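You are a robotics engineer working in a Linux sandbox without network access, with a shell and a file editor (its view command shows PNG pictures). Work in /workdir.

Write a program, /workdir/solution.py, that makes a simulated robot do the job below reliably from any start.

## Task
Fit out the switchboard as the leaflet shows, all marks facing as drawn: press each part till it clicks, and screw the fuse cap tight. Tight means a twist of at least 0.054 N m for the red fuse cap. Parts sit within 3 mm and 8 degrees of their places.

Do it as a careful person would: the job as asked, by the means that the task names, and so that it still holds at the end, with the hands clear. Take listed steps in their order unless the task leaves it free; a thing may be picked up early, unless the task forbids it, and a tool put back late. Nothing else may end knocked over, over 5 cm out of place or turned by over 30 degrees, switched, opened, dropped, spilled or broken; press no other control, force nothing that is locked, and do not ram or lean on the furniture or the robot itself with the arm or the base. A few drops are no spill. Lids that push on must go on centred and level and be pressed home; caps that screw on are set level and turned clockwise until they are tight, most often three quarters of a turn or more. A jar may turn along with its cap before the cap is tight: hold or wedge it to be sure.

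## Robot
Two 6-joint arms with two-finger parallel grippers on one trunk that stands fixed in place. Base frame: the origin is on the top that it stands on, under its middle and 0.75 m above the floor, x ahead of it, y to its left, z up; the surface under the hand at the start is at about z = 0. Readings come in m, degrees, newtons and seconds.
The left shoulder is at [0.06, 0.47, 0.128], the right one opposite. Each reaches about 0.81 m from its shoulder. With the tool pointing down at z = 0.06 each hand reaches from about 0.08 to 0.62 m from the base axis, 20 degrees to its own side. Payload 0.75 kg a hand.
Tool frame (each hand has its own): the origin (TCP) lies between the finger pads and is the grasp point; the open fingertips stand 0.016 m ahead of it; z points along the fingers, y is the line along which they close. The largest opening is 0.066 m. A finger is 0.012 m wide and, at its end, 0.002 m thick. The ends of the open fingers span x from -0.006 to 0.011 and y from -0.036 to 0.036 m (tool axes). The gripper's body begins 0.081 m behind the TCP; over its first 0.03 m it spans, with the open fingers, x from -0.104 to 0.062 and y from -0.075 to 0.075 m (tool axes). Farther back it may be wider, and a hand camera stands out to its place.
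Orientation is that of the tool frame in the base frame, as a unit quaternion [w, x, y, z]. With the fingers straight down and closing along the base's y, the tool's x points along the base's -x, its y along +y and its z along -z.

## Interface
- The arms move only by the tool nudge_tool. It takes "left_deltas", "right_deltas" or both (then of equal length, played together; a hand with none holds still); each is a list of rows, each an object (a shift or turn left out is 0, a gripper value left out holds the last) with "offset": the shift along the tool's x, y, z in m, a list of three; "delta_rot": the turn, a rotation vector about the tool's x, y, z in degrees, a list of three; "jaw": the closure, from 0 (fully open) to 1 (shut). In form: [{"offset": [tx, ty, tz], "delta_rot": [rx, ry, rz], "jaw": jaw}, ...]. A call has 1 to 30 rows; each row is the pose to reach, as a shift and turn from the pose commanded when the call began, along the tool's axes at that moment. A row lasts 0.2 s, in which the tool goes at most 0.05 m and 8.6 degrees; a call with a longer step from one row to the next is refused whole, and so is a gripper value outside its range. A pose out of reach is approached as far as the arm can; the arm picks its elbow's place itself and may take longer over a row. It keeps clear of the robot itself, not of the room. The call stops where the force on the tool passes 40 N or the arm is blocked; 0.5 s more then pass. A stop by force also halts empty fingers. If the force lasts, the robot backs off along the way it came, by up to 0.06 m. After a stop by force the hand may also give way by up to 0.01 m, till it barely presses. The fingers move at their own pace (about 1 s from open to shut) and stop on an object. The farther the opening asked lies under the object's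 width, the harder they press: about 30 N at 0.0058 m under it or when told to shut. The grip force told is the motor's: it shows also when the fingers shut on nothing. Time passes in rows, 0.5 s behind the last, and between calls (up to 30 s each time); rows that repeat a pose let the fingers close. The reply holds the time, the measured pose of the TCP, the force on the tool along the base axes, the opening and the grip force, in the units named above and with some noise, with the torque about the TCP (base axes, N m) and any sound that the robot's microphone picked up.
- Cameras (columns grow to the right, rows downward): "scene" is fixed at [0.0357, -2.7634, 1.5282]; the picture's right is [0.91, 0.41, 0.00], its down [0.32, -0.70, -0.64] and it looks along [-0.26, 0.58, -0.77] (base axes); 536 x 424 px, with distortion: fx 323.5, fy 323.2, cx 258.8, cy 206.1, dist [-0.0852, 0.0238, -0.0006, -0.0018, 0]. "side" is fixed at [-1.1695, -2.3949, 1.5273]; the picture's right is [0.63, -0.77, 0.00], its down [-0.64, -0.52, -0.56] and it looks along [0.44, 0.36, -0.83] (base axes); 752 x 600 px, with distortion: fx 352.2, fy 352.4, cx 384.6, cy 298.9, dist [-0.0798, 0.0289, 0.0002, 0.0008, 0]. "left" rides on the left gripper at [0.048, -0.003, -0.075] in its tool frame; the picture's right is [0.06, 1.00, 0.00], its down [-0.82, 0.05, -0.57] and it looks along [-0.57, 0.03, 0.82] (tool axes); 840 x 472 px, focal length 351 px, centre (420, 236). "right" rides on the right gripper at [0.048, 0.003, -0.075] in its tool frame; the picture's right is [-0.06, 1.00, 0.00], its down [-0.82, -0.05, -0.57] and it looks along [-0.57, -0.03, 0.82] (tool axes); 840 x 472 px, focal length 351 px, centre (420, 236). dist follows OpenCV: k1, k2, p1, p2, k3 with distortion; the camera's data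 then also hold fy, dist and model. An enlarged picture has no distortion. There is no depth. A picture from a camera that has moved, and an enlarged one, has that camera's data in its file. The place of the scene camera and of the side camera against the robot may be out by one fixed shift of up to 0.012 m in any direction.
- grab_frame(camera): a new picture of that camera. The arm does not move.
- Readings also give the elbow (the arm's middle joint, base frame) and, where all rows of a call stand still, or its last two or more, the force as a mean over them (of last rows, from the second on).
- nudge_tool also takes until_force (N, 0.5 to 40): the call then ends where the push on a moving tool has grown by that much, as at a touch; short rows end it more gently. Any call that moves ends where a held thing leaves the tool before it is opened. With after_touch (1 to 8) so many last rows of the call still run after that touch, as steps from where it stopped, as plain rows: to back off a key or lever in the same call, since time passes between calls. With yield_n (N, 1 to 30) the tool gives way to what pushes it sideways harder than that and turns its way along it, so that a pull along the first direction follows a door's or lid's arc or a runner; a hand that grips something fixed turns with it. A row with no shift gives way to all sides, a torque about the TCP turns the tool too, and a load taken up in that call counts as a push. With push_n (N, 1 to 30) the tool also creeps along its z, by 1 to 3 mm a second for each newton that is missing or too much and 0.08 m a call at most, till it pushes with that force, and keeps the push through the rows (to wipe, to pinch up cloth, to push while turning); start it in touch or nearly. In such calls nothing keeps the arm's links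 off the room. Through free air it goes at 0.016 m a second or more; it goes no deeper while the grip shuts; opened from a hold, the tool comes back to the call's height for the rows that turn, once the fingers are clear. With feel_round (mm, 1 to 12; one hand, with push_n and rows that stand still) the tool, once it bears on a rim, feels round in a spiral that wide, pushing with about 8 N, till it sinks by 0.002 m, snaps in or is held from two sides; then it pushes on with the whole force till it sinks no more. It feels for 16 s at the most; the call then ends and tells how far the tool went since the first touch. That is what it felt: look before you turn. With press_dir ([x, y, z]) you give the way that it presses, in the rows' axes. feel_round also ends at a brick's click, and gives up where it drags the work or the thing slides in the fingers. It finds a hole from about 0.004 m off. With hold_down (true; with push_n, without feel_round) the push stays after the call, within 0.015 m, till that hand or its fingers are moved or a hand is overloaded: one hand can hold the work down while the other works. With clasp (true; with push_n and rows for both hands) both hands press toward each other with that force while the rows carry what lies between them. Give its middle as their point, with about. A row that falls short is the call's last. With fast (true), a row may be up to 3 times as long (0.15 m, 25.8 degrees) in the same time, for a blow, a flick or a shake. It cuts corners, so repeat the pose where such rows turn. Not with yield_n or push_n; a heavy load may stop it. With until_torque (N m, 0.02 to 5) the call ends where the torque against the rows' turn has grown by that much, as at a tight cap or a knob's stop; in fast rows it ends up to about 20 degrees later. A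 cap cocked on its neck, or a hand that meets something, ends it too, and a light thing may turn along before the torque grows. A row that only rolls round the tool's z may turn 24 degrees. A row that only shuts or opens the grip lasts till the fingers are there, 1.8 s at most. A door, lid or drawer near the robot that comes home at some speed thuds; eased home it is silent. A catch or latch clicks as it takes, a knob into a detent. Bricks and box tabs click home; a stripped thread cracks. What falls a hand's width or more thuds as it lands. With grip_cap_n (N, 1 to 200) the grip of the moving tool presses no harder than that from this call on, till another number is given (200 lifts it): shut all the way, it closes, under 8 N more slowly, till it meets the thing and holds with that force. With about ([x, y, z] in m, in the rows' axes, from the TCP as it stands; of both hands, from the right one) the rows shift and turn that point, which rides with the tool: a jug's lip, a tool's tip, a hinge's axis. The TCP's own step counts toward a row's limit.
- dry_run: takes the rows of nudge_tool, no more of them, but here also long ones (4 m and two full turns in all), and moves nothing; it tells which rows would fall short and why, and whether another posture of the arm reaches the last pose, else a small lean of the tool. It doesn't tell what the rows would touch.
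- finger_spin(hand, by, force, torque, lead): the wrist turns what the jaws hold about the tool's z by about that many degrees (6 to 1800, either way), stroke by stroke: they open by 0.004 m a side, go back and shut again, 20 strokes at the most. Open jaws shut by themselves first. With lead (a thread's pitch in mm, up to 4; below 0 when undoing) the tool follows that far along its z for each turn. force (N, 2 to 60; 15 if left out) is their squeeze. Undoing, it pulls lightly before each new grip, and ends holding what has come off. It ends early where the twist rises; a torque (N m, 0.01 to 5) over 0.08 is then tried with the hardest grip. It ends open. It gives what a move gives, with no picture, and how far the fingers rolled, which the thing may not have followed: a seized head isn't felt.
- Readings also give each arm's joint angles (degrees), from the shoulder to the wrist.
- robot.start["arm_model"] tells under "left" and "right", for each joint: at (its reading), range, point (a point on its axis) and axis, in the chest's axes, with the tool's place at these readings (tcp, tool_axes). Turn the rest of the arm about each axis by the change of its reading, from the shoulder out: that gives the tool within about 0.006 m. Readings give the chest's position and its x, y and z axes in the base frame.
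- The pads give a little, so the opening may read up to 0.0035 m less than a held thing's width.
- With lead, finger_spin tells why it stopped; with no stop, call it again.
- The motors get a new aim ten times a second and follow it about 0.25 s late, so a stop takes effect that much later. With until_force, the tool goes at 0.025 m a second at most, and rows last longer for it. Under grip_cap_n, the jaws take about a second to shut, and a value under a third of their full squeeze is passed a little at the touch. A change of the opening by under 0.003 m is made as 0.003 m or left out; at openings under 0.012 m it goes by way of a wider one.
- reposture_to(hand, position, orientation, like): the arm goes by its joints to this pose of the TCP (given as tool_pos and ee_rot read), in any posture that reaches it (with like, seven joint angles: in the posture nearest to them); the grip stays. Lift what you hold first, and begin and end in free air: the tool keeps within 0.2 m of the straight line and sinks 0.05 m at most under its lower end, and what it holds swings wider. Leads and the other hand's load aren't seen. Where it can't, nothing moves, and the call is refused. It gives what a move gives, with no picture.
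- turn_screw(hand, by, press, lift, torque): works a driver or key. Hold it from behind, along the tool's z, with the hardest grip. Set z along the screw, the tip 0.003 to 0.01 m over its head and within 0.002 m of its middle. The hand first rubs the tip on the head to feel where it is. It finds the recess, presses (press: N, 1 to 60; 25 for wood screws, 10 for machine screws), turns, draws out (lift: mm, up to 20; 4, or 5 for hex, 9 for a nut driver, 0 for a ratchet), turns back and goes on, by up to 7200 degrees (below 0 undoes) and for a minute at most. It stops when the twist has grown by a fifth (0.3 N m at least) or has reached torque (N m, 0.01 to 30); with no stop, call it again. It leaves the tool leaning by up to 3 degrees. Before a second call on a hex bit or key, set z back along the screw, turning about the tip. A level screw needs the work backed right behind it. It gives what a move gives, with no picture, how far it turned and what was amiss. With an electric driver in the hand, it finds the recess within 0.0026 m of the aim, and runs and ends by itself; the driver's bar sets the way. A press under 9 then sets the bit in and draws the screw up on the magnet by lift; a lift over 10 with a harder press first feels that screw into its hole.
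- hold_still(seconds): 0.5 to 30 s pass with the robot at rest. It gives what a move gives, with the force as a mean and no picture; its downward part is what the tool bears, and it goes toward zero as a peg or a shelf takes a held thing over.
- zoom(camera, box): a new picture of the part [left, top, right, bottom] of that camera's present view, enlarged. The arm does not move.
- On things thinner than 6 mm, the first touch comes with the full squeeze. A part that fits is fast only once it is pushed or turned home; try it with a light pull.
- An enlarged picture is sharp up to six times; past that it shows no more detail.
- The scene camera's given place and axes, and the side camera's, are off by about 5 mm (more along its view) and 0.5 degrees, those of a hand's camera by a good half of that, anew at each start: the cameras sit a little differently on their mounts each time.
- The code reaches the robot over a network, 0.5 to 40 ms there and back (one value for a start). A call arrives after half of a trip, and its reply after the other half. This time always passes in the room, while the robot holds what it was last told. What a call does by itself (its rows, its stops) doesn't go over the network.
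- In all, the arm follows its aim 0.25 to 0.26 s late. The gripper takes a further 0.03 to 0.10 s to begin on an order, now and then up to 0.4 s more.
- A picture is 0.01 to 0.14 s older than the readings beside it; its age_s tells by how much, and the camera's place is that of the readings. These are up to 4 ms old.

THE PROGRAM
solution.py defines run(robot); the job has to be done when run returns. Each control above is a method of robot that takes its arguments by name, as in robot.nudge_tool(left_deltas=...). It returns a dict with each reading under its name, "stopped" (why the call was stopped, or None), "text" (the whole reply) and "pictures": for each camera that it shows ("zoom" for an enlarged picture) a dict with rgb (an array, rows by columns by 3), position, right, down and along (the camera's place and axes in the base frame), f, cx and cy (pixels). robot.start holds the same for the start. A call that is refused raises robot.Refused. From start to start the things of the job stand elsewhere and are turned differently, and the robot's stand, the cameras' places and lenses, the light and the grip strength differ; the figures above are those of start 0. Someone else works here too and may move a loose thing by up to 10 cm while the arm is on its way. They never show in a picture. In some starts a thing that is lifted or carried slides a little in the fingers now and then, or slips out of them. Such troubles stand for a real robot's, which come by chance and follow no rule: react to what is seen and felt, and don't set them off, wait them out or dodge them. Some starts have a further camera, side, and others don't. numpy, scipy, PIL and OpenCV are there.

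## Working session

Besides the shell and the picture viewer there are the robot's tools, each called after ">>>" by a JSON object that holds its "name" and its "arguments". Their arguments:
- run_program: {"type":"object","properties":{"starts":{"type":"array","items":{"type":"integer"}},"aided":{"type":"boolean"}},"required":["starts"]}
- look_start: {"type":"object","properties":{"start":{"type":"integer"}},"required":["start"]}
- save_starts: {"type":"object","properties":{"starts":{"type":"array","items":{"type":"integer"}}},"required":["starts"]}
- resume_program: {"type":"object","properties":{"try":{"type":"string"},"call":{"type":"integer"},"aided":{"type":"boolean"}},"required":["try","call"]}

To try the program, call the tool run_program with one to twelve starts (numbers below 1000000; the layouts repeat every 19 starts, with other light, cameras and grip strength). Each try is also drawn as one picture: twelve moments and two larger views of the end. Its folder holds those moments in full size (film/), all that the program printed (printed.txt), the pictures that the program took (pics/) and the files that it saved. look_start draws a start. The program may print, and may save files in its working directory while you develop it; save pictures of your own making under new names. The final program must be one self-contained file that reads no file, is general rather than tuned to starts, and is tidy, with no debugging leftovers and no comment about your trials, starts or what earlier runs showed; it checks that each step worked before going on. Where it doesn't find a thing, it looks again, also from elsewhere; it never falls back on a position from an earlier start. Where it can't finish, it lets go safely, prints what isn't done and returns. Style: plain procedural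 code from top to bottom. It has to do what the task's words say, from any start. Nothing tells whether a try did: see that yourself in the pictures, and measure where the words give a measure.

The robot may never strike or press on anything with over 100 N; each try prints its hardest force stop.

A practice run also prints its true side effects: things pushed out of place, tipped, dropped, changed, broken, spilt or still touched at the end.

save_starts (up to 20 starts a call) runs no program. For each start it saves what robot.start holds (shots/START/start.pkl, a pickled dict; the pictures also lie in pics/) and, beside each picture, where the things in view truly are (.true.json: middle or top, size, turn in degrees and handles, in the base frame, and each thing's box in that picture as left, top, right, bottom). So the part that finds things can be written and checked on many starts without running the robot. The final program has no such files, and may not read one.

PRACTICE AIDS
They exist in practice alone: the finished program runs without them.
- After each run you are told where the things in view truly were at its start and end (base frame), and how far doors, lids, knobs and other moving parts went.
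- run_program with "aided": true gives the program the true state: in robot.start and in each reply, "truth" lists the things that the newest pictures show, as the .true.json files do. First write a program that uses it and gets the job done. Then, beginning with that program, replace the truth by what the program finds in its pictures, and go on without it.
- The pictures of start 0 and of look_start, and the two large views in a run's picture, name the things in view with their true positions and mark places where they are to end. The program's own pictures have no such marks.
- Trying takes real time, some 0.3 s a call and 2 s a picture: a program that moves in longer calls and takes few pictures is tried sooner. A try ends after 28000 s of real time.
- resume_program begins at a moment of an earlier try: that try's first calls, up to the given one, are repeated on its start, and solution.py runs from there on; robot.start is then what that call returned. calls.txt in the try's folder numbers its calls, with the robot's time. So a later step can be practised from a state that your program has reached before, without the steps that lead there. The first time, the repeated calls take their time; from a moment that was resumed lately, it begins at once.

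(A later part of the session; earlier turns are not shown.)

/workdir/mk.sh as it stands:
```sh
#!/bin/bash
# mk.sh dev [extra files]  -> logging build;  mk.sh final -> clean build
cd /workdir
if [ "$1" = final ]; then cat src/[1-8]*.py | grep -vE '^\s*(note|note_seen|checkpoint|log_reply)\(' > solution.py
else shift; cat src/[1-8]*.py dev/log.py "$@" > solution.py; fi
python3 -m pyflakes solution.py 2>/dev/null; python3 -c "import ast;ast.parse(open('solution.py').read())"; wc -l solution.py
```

>>> {"name": "run_program", "arguments": {"starts": [144,145,146,147,148,149,150,151,152,153,154,155]}}

```text
start 144: the program ran to its end; ended at 2031 s after 1022 calls; force stops 0; side effects: none; picture: runs/030_start144/film.png
truly, at the start (base frame, m): white switch middle [0.236, -0.19, 0.023], turned -144.0 degrees; white switch middle [0.531, -0.136, 0.018], turned 16.0 degrees; white switch middle [0.348, -0.277, 0.023], turned 86.0 degrees; white switch middle [0.354, -0.361, 0.015], turned -70.0 degrees; fan regulator middle [0.47, 0.169, 0.032], turned -170.0 degrees; orange pilot lamp middle [0.208, -0.037, 0.023], turned 59.0 degrees; black fuse holder middle [0.496, -0.251, 0.023], turned 0.0 degrees; grey blank middle [0.288, -0.288, 0.023], turned -36.0 degrees; green bell push middle [0.427, -0.362, 0.016], turned -109.0 degrees; blue charging port middle [0.316, -0.172, 0.023], turned -132.0 degrees; red switch middle [0.388, -0.089, 0.023], turned -144.0 degrees; three-pin outlet middle [0.465, 0.079, 0.027], turned -82.0 degrees; gold cover frame middle [0.394, 0.395, 0.03], turned -90.0 degrees; teak switchboard case middle [0.334, 0.11, 0.034], turned -90.0 degrees; switchboard job board middle [0.359, 0.11, 0.016], turned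 -90.0 degrees; switchboard leaflet middle [0.63, 0.114, 0.133], turned -90.0 degrees
truly, at the end (base frame, m): white switch middle [0.374, 0.189, 0.056], turned -90.0 degrees; white switch middle [0.374, 0.144, 0.056], turned -90.0 degrees; white switch middle [0.374, 0.167, 0.056], turned -90.0 degrees; white switch middle [0.374, 0.099, 0.056], turned -90.0 degrees; white switch middle [0.374, 0.121, 0.056], turned -90.0 degrees; white switch middle [0.374, 0.076, 0.056], turned -90.0 degrees; fan regulator middle [0.373, 0.042, 0.058], turned -89.0 degrees; orange pilot lamp middle [0.296, 0.189, 0.054], turned -90.0 degrees; black fuse holder middle [0.295, 0.166, 0.057], turned -92.0 degrees; grey blank middle [0.296, 0.144, 0.054], turned -90.0 degrees; green bell push middle [0.295, 0.121, 0.054], turned -90.0 degrees; blue charging port middle [0.296, 0.099, 0.054], turned -90.0 degrees; red switch middle [0.295, 0.076, 0.056], turned -90.0 degrees; three-pin outlet middle [0.295, 0.042, 0.053], turned -90.0 degrees; gold cover frame middle [0.334, 0.11, 0.06], turned -90.0 degrees; red fuse cap middle [0.295, 0.166, 0.081], turned 160.0 degrees
All parts are fitted and the fuse cap is tight.

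start 145: the program ran to its end; ended at 1870 s after 961 calls; force stops 0; side effects: none; picture: runs/030_start145/film.png
truly, at the start (base frame, m): ceramic fuse link middle [0.264, 0.185, 0.028], turned -90.0 degrees; white switch middle [0.339, -0.313, 0.023], turned 167.0 degrees; white switch middle [0.21, -0.343, 0.023], turned 27.0 degrees; white switch middle [0.384, -0.356, 0.023], turned -3.0 degrees; white switch middle [0.207, -0.137, 0.023], turned -124.0 degrees; white switch middle [0.426, -0.197, 0.023], turned -71.0 degrees; white switch middle [0.498, -0.421, 0.023], turned 151.0 degrees; fan regulator middle [0.466, 0.101, 0.032], turned 85.0 degrees; orange pilot lamp middle [0.506, -0.271, 0.023], turned 52.0 degrees; black fuse holder middle [0.252, -0.446, 0.018], turned -80.0 degrees; grey blank middle [0.333, -0.443, 0.017], turned -81.0 degrees; green bell push middle [0.206, -0.414, 0.023], turned 167.0 degrees; blue charging port middle [0.35, -0.245, 0.023], turned 33.0 degrees; red switch middle [0.359, -0.18, 0.029], turned 89.0 degrees; three-pin outlet middle [0.451, -0.138, 0.027], turned -4.0 degrees; gold cover frame middle [0.394, 0.295, 0.03], turned -90.0 degrees
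truly, at the end (base frame, m): ceramic fuse link middle [0.296, 0.067, 0.073], turned -103.0 degrees; white switch middle [0.373, 0.044, 0.056], turned -90.0 degrees; white switch middle [0.373, 0.022, 0.056], turned -90.0 degrees; white switch middle [0.374, -0.001, 0.056], turned -90.0 degrees; white switch middle [0.373, 0.09, 0.056], turned -90.0 degrees; white switch middle [0.373, 0.067, 0.056], turned -90.0 degrees; white switch middle [0.374, -0.023, 0.056], turned -90.0 degrees; fan regulator middle [0.373, -0.057, 0.058], turned -90.0 degrees; orange pilot lamp middle [0.296, 0.09, 0.054], turned -90.0 degrees; black fuse holder middle [0.295, 0.067, 0.057], turned -92.0 degrees; grey blank middle [0.296, 0.044, 0.054], turned -90.0 degrees; green bell push middle [0.295, 0.022, 0.054], turned 90.0 degrees; blue charging port middle [0.296, -0.001, 0.054], turned 90.0 degrees; red switch middle [0.296, -0.023, 0.055], turned -90.0 degrees; three-pin outlet middle [0.295, -0.057, 0.053], turned -90.0 degrees; gold cover frame middle [0.334, 0.01, 0.06], turned 90.0 degrees
All parts are fitted and the fuse cap is tight.

start 146: the program ran to its end; ended at 1750 s after 893 calls; force stops 0; side effects: none; picture: runs/030_start146/film.png
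truly, at the start (base frame, m): white switch middle [0.214, 0.084, 0.023], turned -43.0 degrees; white switch middle [0.347, -0.332, 0.023], turned -116.0 degrees; white switch middle [0.215, -0.082, 0.023], turned 9.0 degrees; white switch middle [0.261, -0.36, 0.023], turned 85.0 degrees; white switch middle [0.446, 0.155, 0.023], turned -165.0 degrees; white switch middle [0.489, -0.261, 0.023], turned -7.0 degrees; fan regulator middle [0.461, 0.05, 0.032], turned 60.0 degrees; orange pilot lamp middle [0.218, -0.185, 0.023], turned 139.0 degrees; black fuse holder middle [0.291, -0.09, 0.023], turned 111.0 degrees; grey blank middle [0.184, -0.352, 0.017], turned 123.0 degrees; green bell push middle [0.325, -0.244, 0.023], turned 23.0 degrees; blue charging port middle [0.25, -0.25, 0.023], turned -68.0 degrees; red switch middle [0.359, -0.13, 0.029], turned 89.0 degrees; three-pin outlet middle [0.467, -0.062, 0.027], turned 0.0 degrees; gold cover frame middle [0.394, 0.345, 0.03], turned -90.0 degrees; red fuse cap middle [0.232, 0.263, 0.022], turned 54.0 degrees
truly, at the end (base frame, m): white switch middle [0.374, 0.117, 0.056], turned -90.0 degrees; white switch middle [0.374, 0.049, 0.056], turned -90.0 degrees; white switch middle [0.374, 0.094, 0.056], turned -90.0 degrees; white switch middle [0.374, 0.026, 0.056], turned -90.0 degrees; white switch middle [0.374, 0.139, 0.056], turned -90.0 degrees; white switch middle [0.374, 0.071, 0.056], turned -90.0 degrees; fan regulator middle [0.374, -0.008, 0.058], turned -90.0 degrees; orange pilot lamp middle [0.296, 0.139, 0.054], turned 90.0 degrees; black fuse holder middle [0.295, 0.117, 0.057], turned -92.0 degrees; grey blank middle [0.296, 0.094, 0.054], turned 90.0 degrees; green bell push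 middle [0.296, 0.071, 0.054], turned -91.0 degrees; blue charging port middle [0.296, 0.049, 0.054], turned 90.0 degrees; red switch middle [0.296, 0.026, 0.056], turned -90.0 degrees; three-pin outlet middle [0.296, -0.008, 0.053], turned -90.0 degrees; gold cover frame middle [0.334, 0.06, 0.06], turned 90.0 degrees; red fuse cap middle [0.295, 0.117, 0.081], turned 179.0 degrees
All parts are fitted and the fuse cap is tight.

start 147: the program ran to its end; ended at 1609 s after 842 calls; force stops 0; side effects: none; picture: runs/030_start147/film.png
truly, at the start (base frame, m): ceramic fuse link middle [0.264, 0.285, 0.028], turned -90.0 degrees; white switch middle [0.189, 0.173, 0.016], turned 174.0 degrees; white switch middle [0.274, -0.077, 0.023], turned 23.0 degrees; white switch middle [0.527, -0.29, 0.019], turned -15.0 degrees; white switch middle [0.328, -0.348, 0.011], turned 88.0 degrees; white switch middle [0.421, -0.104, 0.023], turned -166.0 degrees; white switch middle [0.273, -0.185, 0.023], turned 135.0 degrees; fan regulator middle [0.479, 0.16, 0.032], turned -88.0 degrees; orange pilot lamp middle [0.175, -0.102, 0.015], turned 175.0 degrees; black fuse holder middle [0.527, -0.155, 0.019], turned 15.0 degrees; grey blank middle [0.528, -0.224, 0.015], turned 0.0 degrees; green bell push middle [0.232, -0.259, 0.023], turned -166.0 degrees; blue charging port middle [0.41, -0.314, 0.023], turned 40.0 degrees; red switch middle [0.359, -0.08, 0.029], turned 89.0 degrees; three-pin outlet middle [0.479, 0.06, 0.027], turned -3.0 degrees; gold cover frame middle [0.394, 0.395, 0.03], turned -90.0 degrees
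truly, at the end (base frame, m): white switch middle [0.373, 0.166, 0.056], turned -90.0 degrees; white switch middle [0.373, 0.189, 0.056], turned -90.0 degrees; white switch middle [0.373, 0.076, 0.056], turned -90.0 degrees; white switch middle [0.373, 0.098, 0.056], turned -90.0 degrees; white switch middle [0.373, 0.121, 0.056], turned -90.0 degrees; white switch middle [0.373, 0.144, 0.056], turned -90.0 degrees; fan regulator middle [0.373, 0.042, 0.058], turned -90.0 degrees; orange pilot lamp middle [0.295, 0.189, 0.054], turned 90.0 degrees; black fuse holder middle [0.295, 0.166, 0.057], turned -92.0 degrees; grey blank middle [0.295, 0.143, 0.054], turned -90.0 degrees; green bell push middle [0.295, 0.121, 0.055], turned -89.0 degrees; blue charging port middle [0.295, 0.098, 0.054], turned 90.0 degrees; red switch middle [0.295, 0.076, 0.055], turned -90.0 degrees; three-pin outlet middle [0.295, 0.042, 0.053], turned -90.0 degrees; gold cover frame middle [0.334, 0.11, 0.06], turned -90.0 degrees; red fuse cap middle [0.295, 0.166, 0.081], turned -170.0 degrees
All parts are fitted and the fuse cap is tight.

start 148: the program ran to its end; ended at 1779 s after 907 calls; force stops 0; side effects: none; picture: runs/030_start148/film.png
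truly, at the start (base frame, m): white switch middle [0.303, -0.253, 0.023], turned -159.0 degrees; white switch middle [0.382, -0.429, 0.023], turned -26.0 degrees; white switch middle [0.407, -0.231, 0.023], turned -174.0 degrees; white switch middle [0.479, -0.284, 0.023], turned 99.0 degrees; white switch middle [0.488, -0.189, 0.023], turned -29.0 degrees; white switch middle [0.247, -0.234, 0.023], turned 17.0 degrees; fan regulator middle [0.48, 0.078, 0.032], turned -91.0 degrees; orange pilot lamp middle [0.22, -0.025, 0.023], turned 173.0 degrees; black fuse holder middle [0.409, -0.367, 0.023], turned 70.0 degrees; grey blank middle [0.482, -0.445, 0.017], turned -90.0 degrees; green bell push middle [0.187, -0.33, 0.011], turned 0.0 degrees; blue charging port middle [0.269, -0.415, 0.023], turned -33.0 degrees; red switch middle [0.359, -0.18, 0.029], turned 89.0 degrees; three-pin outlet middle [0.479, -0.04, 0.027], turned -3.0 degrees; gold cover frame middle [0.394, 0.295, 0.03], turned -90.0 degrees; red fuse cap middle [0.189, 0.304, 0.01], turned -138.0 degrees
truly, at the end (base frame, m): ceramic fuse link middle [0.295, 0.066, 0.072], turned -95.0 degrees; white switch middle [0.374, 0.021, 0.056], turned -90.0 degrees; white switch middle [0.374, -0.024, 0.056], turned -90.0 degrees; white switch middle [0.374, 0.067, 0.056], turned -90.0 degrees; white switch middle [0.374, -0.001, 0.056], turned -90.0 degrees; white switch middle [0.373, 0.089, 0.056], turned -90.0 degrees; white switch middle [0.374, 0.044, 0.056], turned -90.0 degrees; fan regulator middle [0.373, -0.058, 0.058], turned -90.0 degrees; orange pilot lamp middle [0.295, 0.089, 0.054], turned -90.0 degrees; black fuse holder middle [0.295, 0.067, 0.057], turned -92.0 degrees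; grey blank middle [0.296, 0.044, 0.054], turned -90.0 degrees; green bell push middle [0.296, 0.021, 0.054], turned 90.0 degrees; blue charging port middle [0.296, -0.001, 0.054], turned -90.0 degrees; red switch middle [0.296, -0.024, 0.056], turned -90.0 degrees; three-pin outlet middle [0.295, -0.058, 0.053], turned -90.0 degrees; gold cover frame middle [0.334, 0.01, 0.06], turned -90.0 degrees
All parts are fitted and the fuse cap is tight.

start 149: the program ran to its end; ended at 1904 s after 955 calls; force stops 0; side effects: none; picture: runs/030_start149/film.png
truly, at the start (base frame, m): white switch middle [0.384, -0.24, 0.023], turned -134.0 degrees; white switch middle [0.351, -0.332, 0.023], turned 6.0 degrees; white switch middle [0.476, -0.189, 0.023], turned 142.0 degrees; fan regulator middle [0.484, 0.127, 0.032], turned 99.0 degrees; black fuse holder middle [0.43, -0.418, 0.023], turned -114.0 degrees; grey blank middle [0.221, -0.15, 0.023], turned -30.0 degrees; green bell push middle [0.405, -0.323, 0.023], turned 126.0 degrees; red switch middle [0.38, -0.167, 0.023], turned -176.0 degrees; three-pin outlet middle [0.479, -0.04, 0.027], turned -3.0 degrees; gold cover frame middle [0.394, 0.295, 0.03], turned -90.0 degrees; teak switchboard case middle [0.334, 0.01, 0.034], turned -90.0 degrees; switchboard job board middle [0.359, 0.01, 0.016], turned -90.0 degrees; switchboard leaflet middle [0.631, 0.018, 0.133], turned -91.0 degrees; upper fan casing middle [0.289, 0.285, -0.166], turned -65.0 degrees; lower fan casing middle [0.264, 0.01, -0.172], turned -90.0 degrees
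truly, at the end (base frame, m): ceramic fuse link middle [0.296, 0.067, 0.072], turned -97.0 degrees; white switch middle [0.374, 0.044, 0.056], turned -90.0 degrees; white switch middle [0.374, -0.023, 0.056], turned -90.0 degrees; white switch middle [0.374, -0.001, 0.056], turned -90.0 degrees; white switch middle [0.374, 0.067, 0.056], turned -90.0 degrees; white switch middle [0.374, 0.09, 0.056], turned -90.0 degrees; white switch middle [0.374, 0.022, 0.056], turned -90.0 degrees; fan regulator middle [0.374, -0.057, 0.058], turned -90.0 degrees; orange pilot lamp middle [0.295, 0.09, 0.054], turned -90.0 degrees; black fuse holder middle [0.295, 0.067, 0.057], turned -92.0 degrees; grey blank middle [0.296, 0.044, 0.054], turned -90.0 degrees; green bell push middle [0.296, 0.022, 0.054], turned 90.0 degrees; blue charging port middle [0.296, -0.001, 0.054], turned -90.0 degrees; red switch middle [0.296, -0.024, 0.055], turned -90.0 degrees; three-pin outlet middle [0.296, -0.057, 0.053], turned -90.0 degrees; gold cover frame middle [0.334, 0.01, 0.06], turned -90.0 degrees
truly, parts that move: mailer left inner wall turns from 90 (shut) to 0 (open) degrees: -0 at the start, -0 to -0 on the way, -0 at the end
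All parts are fitted and the fuse cap is tight.

start 150: the program ran to its end; ended at 1958 s after 980 calls; force stops 0; side effects: none; picture: runs/030_start150/film.png
truly, at the start (base frame, m): white switch middle [0.206, -0.353, 0.023], turned -31.0 degrees; white switch middle [0.431, -0.395, 0.023], turned 37.0 degrees; white switch middle [0.187, -0.126, 0.018], turned -163.0 degrees; white switch middle [0.339, -0.41, 0.023], turned -173.0 degrees; white switch middle [0.484, -0.195, 0.023], turned 82.0 degrees; white switch middle [0.306, -0.469, 0.023], turned 177.0 degrees; fan regulator middle [0.465, 0.058, 0.032], turned 47.0 degrees; orange pilot lamp middle [0.174, -0.042, 0.015], turned 156.0 degrees; black fuse holder middle [0.418, -0.492, 0.019], turned -90.0 degrees; grey blank middle [0.296, -0.239, 0.023], turned 7.0 degrees; green bell push middle [0.286, -0.34, 0.023], turned -108.0 degrees; blue charging port middle [0.191, -0.258, 0.018], turned -168.0 degrees; red switch middle [0.381, -0.266, 0.023], turned -144.0 degrees; three-pin outlet middle [0.47, -0.019, 0.027], turned 176.0 degrees; gold cover frame middle [0.394, 0.245, 0.03], turned -90.0 degrees; red fuse cap middle [0.164, 0.156, 0.01], turned -101.0 degrees
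truly, at the end (base frame, m): ceramic fuse link middle [0.296, 0.017, 0.073], turned -97.0 degrees; white switch middle [0.374, -0.006, 0.055], turned -90.0 degrees; white switch middle [0.374, -0.028, 0.056], turned -90.0 degrees; white switch middle [0.374, 0.039, 0.055], turned -90.0 degrees; white switch middle [0.374, -0.051, 0.055], turned -90.0 degrees; white switch middle [0.374, 0.017, 0.056], turned -90.0 degrees; white switch middle [0.374, -0.074, 0.055], turned -90.0 degrees; fan regulator middle [0.373, -0.108, 0.058], turned -90.0 degrees; orange pilot lamp middle [0.296, 0.04, 0.054], turned -90.0 degrees; black fuse holder middle [0.295, 0.017, 0.057], turned -92.0 degrees; grey blank middle [0.296, -0.006, 0.054], turned -90.0 degrees; green bell push middle [0.296, -0.028, 0.055], turned 90.0 degrees; blue charging port middle [0.296, -0.051, 0.054], turned 90.0 degrees; red switch middle [0.296, -0.074, 0.056], turned -90.0 degrees; three-pin outlet middle [0.295, -0.107, 0.053], turned -90.0 degrees; gold cover frame middle [0.334, -0.04, 0.06], turned 90.0 degrees
All parts are fitted and the fuse cap is tight.

start 151: the program ran to its end; ended at 1840 s after 933 calls; force stops 0; side effects: none; picture: runs/030_start151/film.png
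truly, at the start (base frame, m): white switch middle [0.217, -0.149, 0.023], turned 54.0 degrees; white switch middle [0.269, -0.101, 0.023], turned 93.0 degrees; white switch middle [0.4, -0.33, 0.023], turned -42.0 degrees; white switch middle [0.241, -0.24, 0.023], turned -119.0 degrees; white switch middle [0.439, -0.08, 0.029], turned -93.0 degrees; white switch middle [0.389, -0.143, 0.023], turned 8.0 degrees; fan regulator middle [0.471, -0.019, 0.032], turned -154.0 degrees; orange pilot lamp middle [0.456, -0.319, 0.023], turned 129.0 degrees; black fuse holder middle [0.217, -0.312, 0.023], turned -144.0 degrees; grey blank middle [0.489, -0.13, 0.023], turned -74.0 degrees; green bell push middle [0.458, -0.243, 0.023], turned -147.0 degrees; blue charging port middle [0.532, -0.199, 0.016], turned 0.0 degrees; red switch middle [0.341, -0.051, 0.023], turned -54.0 degrees; three-pin outlet middle [0.48, 0.108, 0.027], turned -41.0 degrees; gold cover frame middle [0.394, 0.395, 0.03], turned -90.0 degrees; red fuse cap middle [0.19, 0.367, 0.01], turned 102.0 degrees
truly, at the end (base frame, m): white switch middle [0.374, 0.121, 0.056], turned -90.0 degrees; white switch middle [0.374, 0.166, 0.056], turned -90.0 degrees; white switch middle [0.374, 0.075, 0.056], turned -90.0 degrees; white switch middle [0.374, 0.098, 0.056], turned -90.0 degrees; white switch middle [0.374, 0.188, 0.056], turned -90.0 degrees; white switch middle [0.374, 0.143, 0.056], turned -90.0 degrees; fan regulator middle [0.374, 0.041, 0.058], turned -90.0 degrees; orange pilot lamp middle [0.296, 0.188, 0.054], turned -90.0 degrees; black fuse holder middle [0.296, 0.166, 0.057], turned -92.0 degrees; grey blank middle [0.296, 0.143, 0.054], turned 90.0 degrees; green bell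 push middle [0.296, 0.121, 0.054], turned -91.0 degrees; blue charging port middle [0.296, 0.098, 0.054], turned -90.0 degrees; red switch middle [0.296, 0.075, 0.056], turned -90.0 degrees; three-pin outlet middle [0.296, 0.041, 0.053], turned -90.0 degrees; gold cover frame middle [0.335, 0.109, 0.06], turned -90.0 degrees; red fuse cap middle [0.296, 0.166, 0.08], turned -100.0 degrees
All parts are fitted and the fuse cap is tight.

start 152: the program ran to its end; ended at 1772 s after 926 calls; force stops 0; side effects: none; picture: runs/030_start152/film.png
truly, at the start (base frame, m): white switch middle [0.483, -0.247, 0.023], turned -61.0 degrees; white switch middle [0.38, -0.336, 0.023], turned 68.0 degrees; white switch middle [0.456, -0.447, 0.018], turned -107.0 degrees; white switch middle [0.292, -0.426, 0.023], turned -15.0 degrees; white switch middle [0.417, -0.149, 0.023], turned 34.0 degrees; white switch middle [0.539, -0.312, 0.011], turned 2.0 degrees; fan regulator middle [0.479, 0.06, 0.032], turned -88.0 degrees; orange pilot lamp middle [0.208, -0.245, 0.023], turned -143.0 degrees; black fuse holder middle [0.53, -0.399, 0.017], turned 0.0 degrees; grey blank middle [0.316, -0.227, 0.023], turned 36.0 degrees; green bell push middle [0.188, -0.367, 0.018], turned -165.0 degrees; blue charging port middle [0.394, -0.231, 0.023], turned -176.0 degrees; red switch middle [0.352, -0.161, 0.023], turned 154.0 degrees; three-pin outlet middle [0.462, -0.01, 0.027], turned 155.0 degrees; gold cover frame middle [0.394, 0.295, 0.03], turned -90.0 degrees; red fuse cap middle [0.272, 0.355, 0.022], turned 112.0 degrees
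truly, at the end (base frame, m): ceramic fuse link middle [0.295, 0.067, 0.073], turned -96.0 degrees; white switch middle [0.373, 0.067, 0.056], turned -90.0 degrees; white switch middle [0.373, 0.022, 0.056], turned -90.0 degrees; white switch middle [0.374, -0.023, 0.055], turned -90.0 degrees; white switch middle [0.374, -0.001, 0.056], turned -90.0 degrees; white switch middle [0.374, 0.09, 0.055], turned -90.0 degrees; white switch middle [0.374, 0.045, 0.056], turned -90.0 degrees; fan regulator middle [0.374, -0.057, 0.058], turned -90.0 degrees; orange pilot lamp middle [0.295, 0.09, 0.054], turned -90.0 degrees; black fuse holder middle [0.296, 0.067, 0.057], turned -92.0 degrees; grey blank middle [0.296, 0.044, 0.054], turned -90.0 degrees; green bell push middle [0.296, 0.022, 0.055], turned -90.0 degrees; blue charging port middle [0.296, -0.001, 0.054], turned 90.0 degrees; red switch middle [0.296, -0.023, 0.055], turned -90.0 degrees; three-pin outlet middle [0.296, -0.057, 0.053], turned -90.0 degrees; gold cover frame middle [0.335, 0.011, 0.06], turned -90.0 degrees
All parts are fitted and the fuse cap is tight.

start 153: the program ran to its end; ended at 1883 s after 995 calls; force stops 0; side effects: none; picture: runs/030_start153/film.png
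truly, at the start (base frame, m): white switch middle [0.491, -0.291, 0.023], turned 6.0 degrees; white switch middle [0.208, -0.249, 0.023], turned -41.0 degrees; white switch middle [0.262, -0.146, 0.023], turned -63.0 degrees; white switch middle [0.549, -0.381, 0.015], turned -1.0 degrees; white switch middle [0.483, -0.018, 0.023], turned -178.0 degrees; white switch middle [0.456, -0.421, 0.023], turned 108.0 degrees; fan regulator middle [0.459, 0.113, 0.032], turned -34.0 degrees; orange pilot lamp middle [0.314, -0.233, 0.023], turned -136.0 degrees; black fuse holder middle [0.469, -0.37, 0.023], turned -56.0 degrees; grey blank middle [0.291, -0.348, 0.023], turned 91.0 degrees; green bell push middle [0.322, -0.405, 0.023], turned -38.0 degrees; blue charging port middle [0.395, -0.429, 0.023], turned -157.0 degrees; red switch middle [0.338, -0.153, 0.023], turned -37.0 degrees; three-pin outlet middle [0.466, -0.089, 0.027], turned 18.0 degrees; gold cover frame middle [0.394, 0.295, 0.03], turned -90.0 degrees; red fuse cap middle [0.191, 0.346, 0.01], turned 85.0 degrees
truly, at the end (base frame, m): white switch middle [0.374, 0.022, 0.056], turned -90.0 degrees; white switch middle [0.374, 0.044, 0.055], turned -90.0 degrees; white switch middle [0.374, 0.067, 0.056], turned -90.0 degrees; white switch middle [0.373, -0.024, 0.055], turned -90.0 degrees; white switch middle [0.373, 0.089, 0.056], turned -90.0 degrees; white switch middle [0.374, -0.001, 0.055], turned -89.0 degrees; fan regulator middle [0.373, -0.058, 0.058], turned -90.0 degrees; orange pilot lamp middle [0.295, 0.089, 0.054], turned -90.0 degrees; black fuse holder middle [0.295, 0.067, 0.057], turned -92.0 degrees; grey blank middle [0.296, 0.044, 0.054], turned -90.0 degrees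; green bell push middle [0.296, 0.021, 0.055], turned 90.0 degrees; blue charging port middle [0.296, -0.001, 0.054], turned -90.0 degrees; red switch middle [0.295, -0.024, 0.056], turned -90.0 degrees; three-pin outlet middle [0.295, -0.058, 0.053], turned -90.0 degrees; gold cover frame middle [0.334, 0.01, 0.06], turned -90.0 degrees; red fuse cap middle [0.295, 0.067, 0.081], turned -111.0 degrees
All parts are fitted and the fuse cap is tight.

start 154: the program ran to its end; ended at 1817 s after 909 calls; force stops 0; side effects: none; picture: runs/030_start154/film.png
truly, at the start (base frame, m): ceramic fuse link middle [0.264, 0.285, 0.028], turned -90.0 degrees; white switch middle [0.365, -0.233, 0.023], turned 22.0 degrees; white switch middle [0.19, -0.308, 0.018], turned 180.0 degrees; white switch middle [0.277, -0.326, 0.023], turned 73.0 degrees; white switch middle [0.219, -0.048, 0.023], turned 81.0 degrees; white switch middle [0.482, -0.063, 0.023], turned 173.0 degrees; white switch middle [0.333, -0.315, 0.023], turned -25.0 degrees; fan regulator middle [0.472, 0.214, 0.032], turned 14.0 degrees; orange pilot lamp middle [0.48, -0.325, 0.023], turned 62.0 degrees; black fuse holder middle [0.217, -0.106, 0.023], turned -127.0 degrees; grey blank middle [0.413, -0.321, 0.023], turned 34.0 degrees; green bell push middle [0.523, -0.205, 0.02], turned -11.0 degrees; blue charging port middle [0.279, -0.13, 0.023], turned -88.0 degrees; red switch middle [0.359, -0.08, 0.029], turned 89.0 degrees; three-pin outlet middle [0.471, 0.014, 0.027], turned -169.0 degrees; gold cover frame middle [0.394, 0.395, 0.03], turned -90.0 degrees
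truly, at the end (base frame, m): white switch middle [0.374, 0.121, 0.056], turned -90.0 degrees; white switch middle [0.374, 0.166, 0.056], turned -90.0 degrees; white switch middle [0.374, 0.075, 0.056], turned -90.0 degrees; white switch middle [0.374, 0.188, 0.056], turned -90.0 degrees; white switch middle [0.374, 0.143, 0.056], turned -90.0 degrees; white switch middle [0.374, 0.098, 0.056], turned -90.0 degrees; fan regulator middle [0.373, 0.041, 0.058], turned -90.0 degrees; orange pilot lamp middle [0.296, 0.188, 0.054], turned -90.0 degrees; black fuse holder middle [0.296, 0.166, 0.057], turned -92.0 degrees; grey blank middle [0.296, 0.143, 0.054], turned 90.0 degrees; green bell push middle [0.296, 0.121, 0.055], turned 90.0 degrees; blue charging port middle [0.296, 0.098, 0.054], turned 90.0 degrees; red switch middle [0.296, 0.075, 0.055], turned -90.0 degrees; three-pin outlet middle [0.295, 0.041, 0.053], turned -90.0 degrees; gold cover frame middle [0.334, 0.109, 0.06], turned 90.0 degrees; red fuse cap middle [0.296, 0.166, 0.081], turned -101.0 degrees
All parts are fitted and the fuse cap is tight.

start 155: the program ran to its end; ended at 1952 s after 986 calls; force stops 0; side effects: none; picture: runs/030_start155/film.png
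truly, at the start (base frame, m): ceramic fuse link middle [0.264, 0.285, 0.028], turned -90.0 degrees; white switch middle [0.354, -0.288, 0.023], turned -107.0 degrees; white switch middle [0.24, -0.046, 0.023], turned 179.0 degrees; white switch middle [0.511, -0.192, 0.023], turned -12.0 degrees; white switch middle [0.343, -0.124, 0.023], turned -130.0 degrees; white switch middle [0.408, -0.08, 0.023], turned -164.0 degrees; white switch middle [0.454, -0.136, 0.023], turned 19.0 degrees; fan regulator middle [0.455, 0.123, 0.032], turned -90.0 degrees; orange pilot lamp middle [0.186, -0.092, 0.011], turned -179.0 degrees; black fuse holder middle [0.381, -0.176, 0.023], turned 89.0 degrees; grey blank middle [0.256, -0.32, 0.023], turned 59.0 degrees; green bell push middle [0.287, -0.274, 0.023], turned 97.0 degrees; blue charging port middle [0.505, -0.272, 0.023], turned 95.0 degrees; red switch middle [0.332, -0.055, 0.023], turned 1.0 degrees; three-pin outlet middle [0.465, 0.001, 0.027], turned 179.0 degrees; gold cover frame middle [0.394, 0.395, 0.03], turned -90.0 degrees
truly, at the end (base frame, m): white switch middle [0.373, 0.076, 0.056], turned -90.0 degrees; white switch middle [0.373, 0.144, 0.056], turned -90.0 degrees; white switch middle [0.374, 0.121, 0.055], turned -90.0 degrees; white switch middle [0.373, 0.189, 0.056], turned -90.0 degrees; white switch middle [0.374, 0.099, 0.056], turned -90.0 degrees; white switch middle [0.373, 0.167, 0.056], turned -90.0 degrees; fan regulator middle [0.373, 0.042, 0.058], turned -90.0 degrees; orange pilot lamp middle [0.295, 0.189, 0.054], turned -90.0 degrees; black fuse holder middle [0.295, 0.166, 0.057], turned -92.0 degrees; grey blank middle [0.295, 0.144, 0.054], turned -90.0 degrees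; green bell push middle [0.295, 0.121, 0.054], turned -91.0 degrees; blue charging port middle [0.296, 0.099, 0.054], turned -90.0 degrees; red switch middle [0.295, 0.076, 0.056], turned -90.0 degrees; three-pin outlet middle [0.295, 0.042, 0.053], turned -90.0 degrees; gold cover frame middle [0.334, 0.11, 0.06], turned 90.0 degrees; red fuse cap middle [0.295, 0.166, 0.08], turned -53.0 degrees
All parts are fitted and the fuse cap is tight.
```

```bash
cd /workdir; grep -h "bore" runs/030_start*/notes.txt | cut -c1-80; grep -H "!!" runs/030_start*/notes.txt | grep -v "felt" | cut -c9-190 | head -50; cat dev/finals.py; python3 dev/finals.py 030
```

```text
874 1732 bore [ 97.4  72.  214. ] #1030
855 1649 bore [109.   61.  117.7] #980
789 1536 bore [107.5  91.   88.7] #913
751 1413 bore [159.4  99.2 211.1] #862
777 1500 bore [ 86.1  98.2 115.4] #890
807 1572 bore [112.6  69.8 127.5] #925
844 1650 bore [175.8  82.3 128.1] #966
778 1507 bore [ 83.5  85.5 105.2] #899
815 1540 bore [200.4  89.9 136.8] #930
873 1623 bore [88.  70.7 77.7] #1002
805 1600 bore [164.   58.6 128.7] #930
809 1570 bore [176.2  62.2 128.6] #934
_start144/notes.txt:835 1677    !! nudge_tool None ['the left tool went since the first touch: [-0.0002, 0.0006, -0.0005]']
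_start144/notes.txt:953 1910    !! nudge_tool stopped in row 4 (left hand): the torque grew by the amount asked; the commanded pose is now the measured one []
_start144/notes.txt:977 1961    !! nudge_tool None ['the left tool went since the first touch: [-0.0005, 0.0018, 0.0]']
_start144/notes.txt:1005 2001    !! nudge_tool stopped in row 5 (left hand): it sank and bears again, or is held from two sides; the commanded pose is now th ['the left tool went sin
_start145/notes.txt:825 1604    !! nudge_tool None ['the left tool went since the first touch: [0.0002, -0.0003, 0.0001]']
_start146/notes.txt:406 800    !! nudge_tool stopped in row 6 (left hand): the held thing left the tool; the commanded pose is now the measured one []
_start146/notes.txt:406 800    !! dropped regulator [-170.5 -109.6   77.4]
_start146/notes.txt:694 1382    !! nudge_tool stopped in row 5 (right hand): it sank and bears again, or is held from two sides; the commanded pose is now t ['the right tool went sin
_start146/notes.txt:706 1403    !! nudge_tool stopped in row 7 (right hand): the held thing left the tool; the commanded pose is now the measured one []
_start146/notes.txt:706 1403    !! dropped outlet [ 128.  -121.9   90.3]
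_start146/notes.txt:856 1678    !! nudge_tool stopped in row 14 (left hand): the torque grew by the amount asked; the commanded pose is now the measured one []
_start147/notes.txt:699 1337    !! reposture_to None ['heard: pop']
_start147/notes.txt:800 1541    !! nudge_tool stopped in row 12 (left hand): the torque grew by the amount asked; the commanded pose is now the measured one []
_start148/notes.txt:722 1415    !! reposture_to None ['heard: pop']
_start148/notes.txt:847 1667    !! nudge_tool stopped in row 4 (left hand): the torque grew by the amount asked; the commanded pose is now the measured one []
_start149/notes.txt:781 1540    !! nudge_tool None ['the left tool went since the first touch: [0.0011, -0.002, -0.0031]']
_start149/notes.txt:881 1742    !! nudge_tool stopped in row 3 (left hand): the torque grew by the amount asked; the commanded pose is now the measured one []
_start150/notes.txt:749 1491    !! nudge_tool stopped in row 6 (right hand): the held thing left the tool; the commanded pose is now the measured one []
_start150/notes.txt:749 1491    !! dropped outlet [-166.9  -12.1   80.3]
_start150/notes.txt:775 1536    !! nudge_tool None ['heard: pop']
_start150/notes.txt:897 1773    !! nudge_tool stopped in row 12 (left hand): the torque grew by the amount asked; the commanded pose is now the measured one []
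_start151/notes.txt:892 1768    !! nudge_tool stopped in row 11 (left hand): the torque grew by the amount asked; the commanded pose is now the measured one []
_start152/notes.txt:871 1669    !! nudge_tool stopped in row 4 (left hand): the torque grew by the amount asked; the commanded pose is now the measured one []
_start153/notes.txt:862 1610    !! nudge_tool stopped in row 5 (left hand): it sank and bears again, or is held from two sides; the commanded pose is now th ['the left tool went sinc
_start153/notes.txt:936 1768    !! nudge_tool stopped in row 12 (left hand): the torque grew by the amount asked; the commanded pose is now the measured one []
_start153/notes.txt:947 1788    !! nudge_tool stopped in row 3 (left hand): the torque grew by the amount asked; the commanded pose is now the measured one []
_start153/notes.txt:975 1844    !! nudge_tool stopped in row 5 (right hand): it sank and bears again, or is held from two sides; the commanded pose is now t ['the right tool went sin
_start154/notes.txt:696 1422    !! nudge_tool stopped in row 5 (right hand): it sank and bears again, or is held from two sides; the commanded pose is now t ['the right tool went sin
_start154/notes.txt:858 1730    !! nudge_tool stopped in row 4 (left hand): the torque grew by the amount asked; the commanded pose is now the measured one []
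_start155/notes.txt:943 1885    !! nudge_tool stopped in row 5 (left hand): it sank and bears again, or is held from two sides; the commanded pose is now th ['the left tool went sinc
# usage: finals.py run -> v/a.jpg with the last two 'final' pictures of every start
import sys, pickle, glob, cv2, numpy as np
ims = []
for f in sorted(glob.glob(f'/workdir/runs/{sys.argv[1]}*/log.pkl')):
    L = pickle.load(open(f, 'rb'))
    for e in L:
        if e[0] == 'drawn' and e[2] == 'final':
            im = cv2.imdecode(L[e[1]][2]['rgb'], 1)[:, 150:690]
            im = np.ascontiguousarray(cv2.resize(im, (324, 283), interpolation=cv2.INTER_AREA)[::-1, ::-1])
            cv2.putText(im, f.split('start')[1][:3], (3, 15), 0, 0.55, (0, 255, 255), 2); ims.append(im)
cols = 4 if len(ims) <= 16 else 6
while len(ims) % cols: ims.append(ims[0] * 0)
cv2.imwrite('/workdir/v/a.jpg', np.vstack([np.hstack(ims[i:i + cols]) for i in range(0, len(ims), cols)]), [1, 88])
```

View /workdir/v/a.jpg

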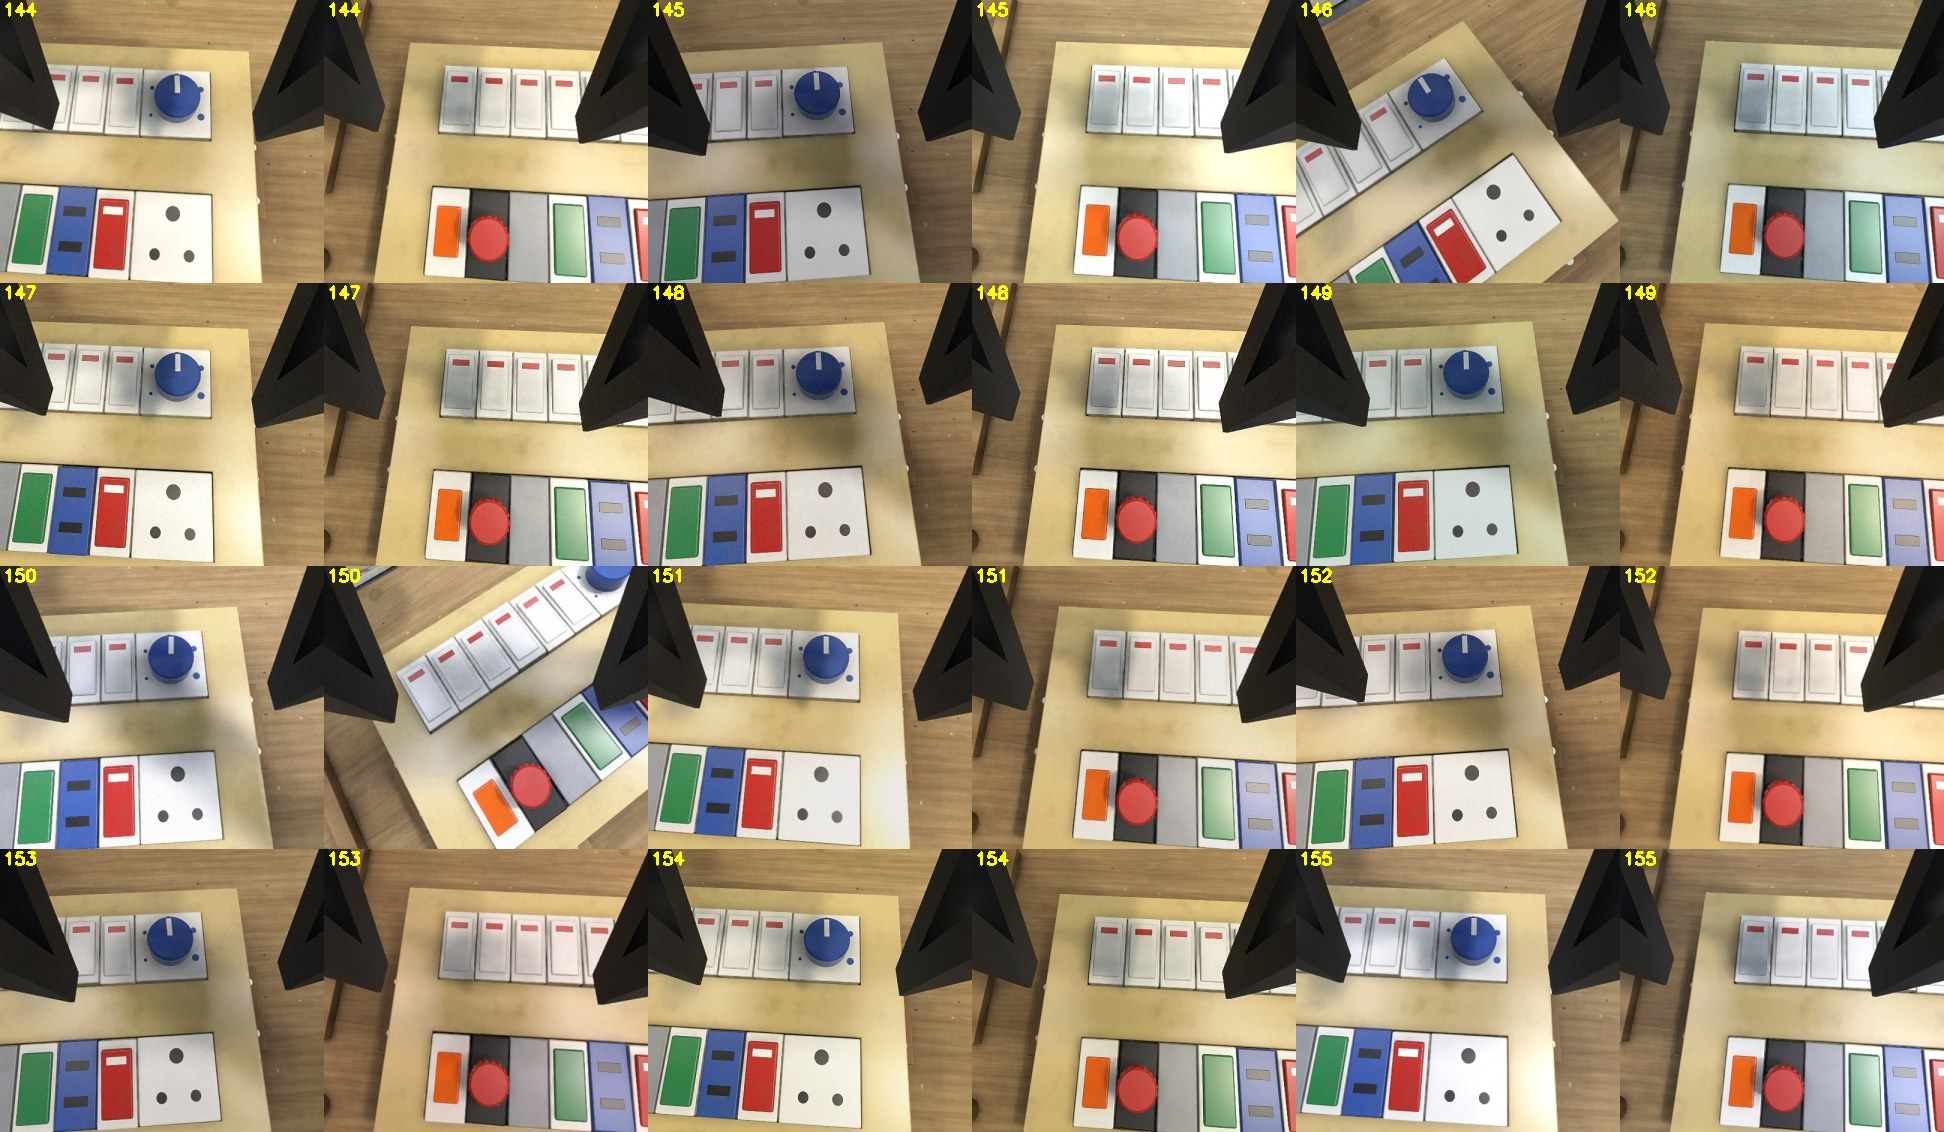

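```bash
cd /workdir && for s in 147 148 150; do echo == $s; grep -B4 -A4 "heard: pop" runs/030_start$s/notes.txt | cut -c1-130; done; grep -H " twist " runs/030_start*/notes.txt | cut -c15-140; grep " turned " runs/030_start145/notes.txt runs/030_start155/notes.txt | cut -c15-150
```

```text
== 147
692 1326 case [-0.3 -0.7 -0.   0.   0.   0.2] 0.65 #799
696 1331 hover [-0.4  0.2 -0.6] [ 0.4 -0.7 -1.7] [-61.   25.6  79.5  -0.8  69.9  31.8]
697 1333 down [-0.2 -0.4  6.1] [-1.4  1.  -1. ]
698 1336 pushed 19 [-0.3  0.9 -0.5] [ 2.6 -5.4 21.1] 1
699 1337    !! reposture_to None ['heard: pop']
701 1339 checkpoint ==== cover rss 322
701 1339 plan cover left 32 46.00 True
703 1343 review cover [ 60.2 284.4  30. ] t0 d0.4 0.65 e117 [] #811
705 1348 at grasp [ 0.6 -0.  -0.7] [1.4 0.2 0.1]
== 148
717 1405 hover [ 0.5 -0.2  0.4] [-0.2  0.  -0.5] [ 62.9  33.1  67.3  -4.2  88.1 -24.1]
718 1407 down [ 0.7 -0.2 12.1] [-1.2 -2.   4. ]
719 1410 pushed 19 [-0.2 -0.4  0.6] [ 2.4  1.5 15.2] 0
721 1414 pushed 27 [ 0.1 -0.  -0.6] [ 2.4 -3.2 30.1] 1
722 1415    !! reposture_to None ['heard: pop']
724 1418 checkpoint ==== cover rss 326
724 1418 plan cover left 32 46.00 True
727 1426 review cover [ 60.3 285.5  29.8] t0 d0.4 0.64 e119 [] #838
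730 1432 at grasp [-0.  -0.  -0.2] [ 0.1 -0.1 -0.9]
== 150
769 1525 hover [-0.1 -0.2  0.7] [-1.7 -1.1 -1.5] [ 56.9  19.2  89.5  -0.4  72.9 -36.2]
770 1527 down [-0.3 -0.1 12.5] [ 0.3 -1.   8.6]
771 1530 pushed 19 [-0.6 -1.2 10.9] [-1.6 -3.3 21.3] 0
773 1534 pushed 27 [-1.5 -2.3 -0.4] [ 3.6  6.  32.6] 1
775 1536    !! nudge_tool None ['heard: pop']
784 1548 tips [1.  1.3 3.7] [2.2 2.3 0. ]
785 1552 pressed [ 0.2 -0.2  1.4] [ 1.9  2.3 32.5] 1
787 1555 checkpoint ==== cover rss 322
787 1555 plan cover left 32 46.00 True
144/notes.txt:955 1913 twist -115.28 [ 0.  2. 25.] [ 0.2 -0.2  0.4] 18.60
145/notes.txt:911 1775 twist 162.29 [-10.  -6.  27.] [ 0.4 -1.6  0.2] 17.70
146/notes.txt:858 1680 twist 159.85 [ 5. -2. 28.] [ 1.5 -2.3 -0.3] 18.20
147/notes.txt:802 1544 twist 148.40 [ 3.  5. 15.] [ 1.1 -0.6  0.1] 18.50
148/notes.txt:849 1669 twist -113.51 [-3. -9. 29.] [-1.2  2.3  0.5] 18.40
149/notes.txt:883 1745 twist -119.61 [-2. -6. 29.] [-0.8  3.1 -0.6] 18.50
150/notes.txt:899 1776 twist 150.91 [-12.  -4.  25.] [-1.5  3.1  0.3] 18.60
151/notes.txt:894 1771 twist 146.88 [ 4.  0. 19.] [ 1.  -3.1  0. ] 18.20
152/notes.txt:873 1672 twist -110.66 [ 0. -8. 26.] [-2.8  3.   0.2] 18.50
153/notes.txt:938 1771 twist 147.80 [-10.  -3.  13.] [-0.3 -1.7  0.2] 18.20
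153/notes.txt:949 1791 twist -118.50 [-9. -6. 40.] [-1.4  1.9 -0.4] 18.20
154/notes.txt:860 1732 twist -112.90 [ -9. -15.  27.] [-1.9  2.1  0.7] 18.50
155/notes.txt:918 1828 twist 162.22 [-11. -13.  23.] [ 0.2  0.6 -2.3] 18.40
145/notes.txt:888 1710 turned 143.47  [-4. -8.  3.] [-0.2  0.2 -2.3] 18.20 96.59
145/notes.txt:897 1740 turned 143.99  [-13.  -3.   0.] [-0.3 -0.2 -0.5] 18.50 94.51
145/notes.txt:910 1773 turned 143.57  [-15.  -9.  27.] [-1.3  1.5 -0.3] 18.50 95.69
155/notes.txt:899 1769 turned 143.58  [11.  6.  8.] [-0.4 -0.4  0. ] 18.20 95.98
155/notes.txt:907 1795 turned 143.64  [-12.  -6.   8.] [ 1.2 -2.   0.9] 17.70 95.35
155/notes.txt:917 1827 turned 143.23  [ 6.  1. 18.] [ 2.3 -1.4  0.3] 17.70 95.30
```

```bash
cd /workdir && ./mk.sh final && awk 'length>120{print FILENAME": "FNR}' solution.py; grep -nE "note|checkpoint|log_reply|pickle|open\(|truth|job\.last|print\(|#" solution.py | cut -c1-150; python3 - <<'EOF'
import ast,re,builtins
src=open('/workdir/solution.py').read(); t=ast.parse(src)
defs=[n.name for n in t.body if isinstance(n,ast.FunctionDef)]+[x.id for n in t.body if isinstance(n,ast.Assign) for tg in n.targets for x in ast.walk(tg) if isinstance(x,ast.Name)]
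print('unused:',[d for d in defs if len(re.findall(r'\b'+d+r'\b',src))<2])
# names loaded but never bound anywhere; locals bound but never read
bound={x.id for x in ast.walk(t) if isinstance(x,ast.Name) and isinstance(x.ctx,ast.Store)}|{a.arg for x in ast.walk(t) if isinstance(x,ast.arguments) for a in x.args+x.kwonlyargs+[y for y in (x.vararg,x.kwarg) if y]}|{x.name for x in ast.walk(t) if isinstance(x,(ast.FunctionDef,ast.ExceptHandler))}|{(a.asname or a.name) for x in ast.walk(t) if isinstance(x,(ast.Import,ast.ImportFrom)) for a in x.names}|set(dir(builtins))
print('unbound:',{x.id for x in ast.walk(t) if isinstance(x,ast.Name) and isinstance(x.ctx,ast.Load)}-bound)
for f in [n for n in t.body if isinstance(n,ast.FunctionDef)]:
    st={x.id for x in ast.walk(f) if isinstance(x,ast.Name) and isinstance(x.ctx,ast.Store)}|{a.arg for a in f.args.args}; ld={x.id for x in ast.walk(f) if isinstance(x,ast.Name) and isinstance(x.ctx,ast.Load)}
    u=st-ld-{'_','attempt','stroke','step'}
    if u: print(f.name,u)
print('job attrs:',sorted(set(re.findall(r'job\.(\w+)',src))))
EOF
```

```text
1863 solution.py
19:# ---------------------------------------------------------------- geometry
77:# ---------------------------------------------------------------- shapes of the things
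79:PAINTS = {  # a stretch in (log R/G, log G/B), its width, and the range of brightness
186:# ---------------------------------------------------------------- arms
193:GIVE = np.array([1.33, 0.22, 0.25, 5.5, 1.55, 5.5])  # degrees per N m
358:# ---------------------------------------------------------------- pictures
360:FINGER = np.array([  # height along the tool, span in x, inner and outer face
424:# ---------------------------------------------------------------- fitting shapes to edges
559:# ---------------------------------------------------------------- keeping clear
637:# ---------------------------------------------------------------- moving
734:# ---------------------------------------------------------------- calibration
800:# ---------------------------------------------------------------- recognising parts
905:PATTERNS = [  # family, shape to search with, the paint that calls for it, its roll when it lies on its side
1060:# ---------------------------------------------------------------- searching the bench
1104:def footprint(part, margin):
1193:        clue[footprint(part, 7)] = 0
1204:            clue[footprint(part, 9) | (length(AREA - last) < 8)] = 0
1254:# ---------------------------------------------------------------- choosing grasps
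1395:# ---------------------------------------------------------------- taking and setting down
1541:# ---------------------------------------------------------------- fitting parts
1747:# ---------------------------------------------------------------- the job
1854:    job.supports = [box((-230, 230), (-600, 420), (0, 36))]  # stands in for the parts until they are found
1863:    print("Not done: " + left if left else "All parts are fitted and the fuse cap is tight.")
unused: ['run']
unbound: set()
job attrs: ['arms', 'built', 'case', 'clicks', 'failures', 'parts', 'robot', 'searches', 'steps', 'stop', 'supports']
```

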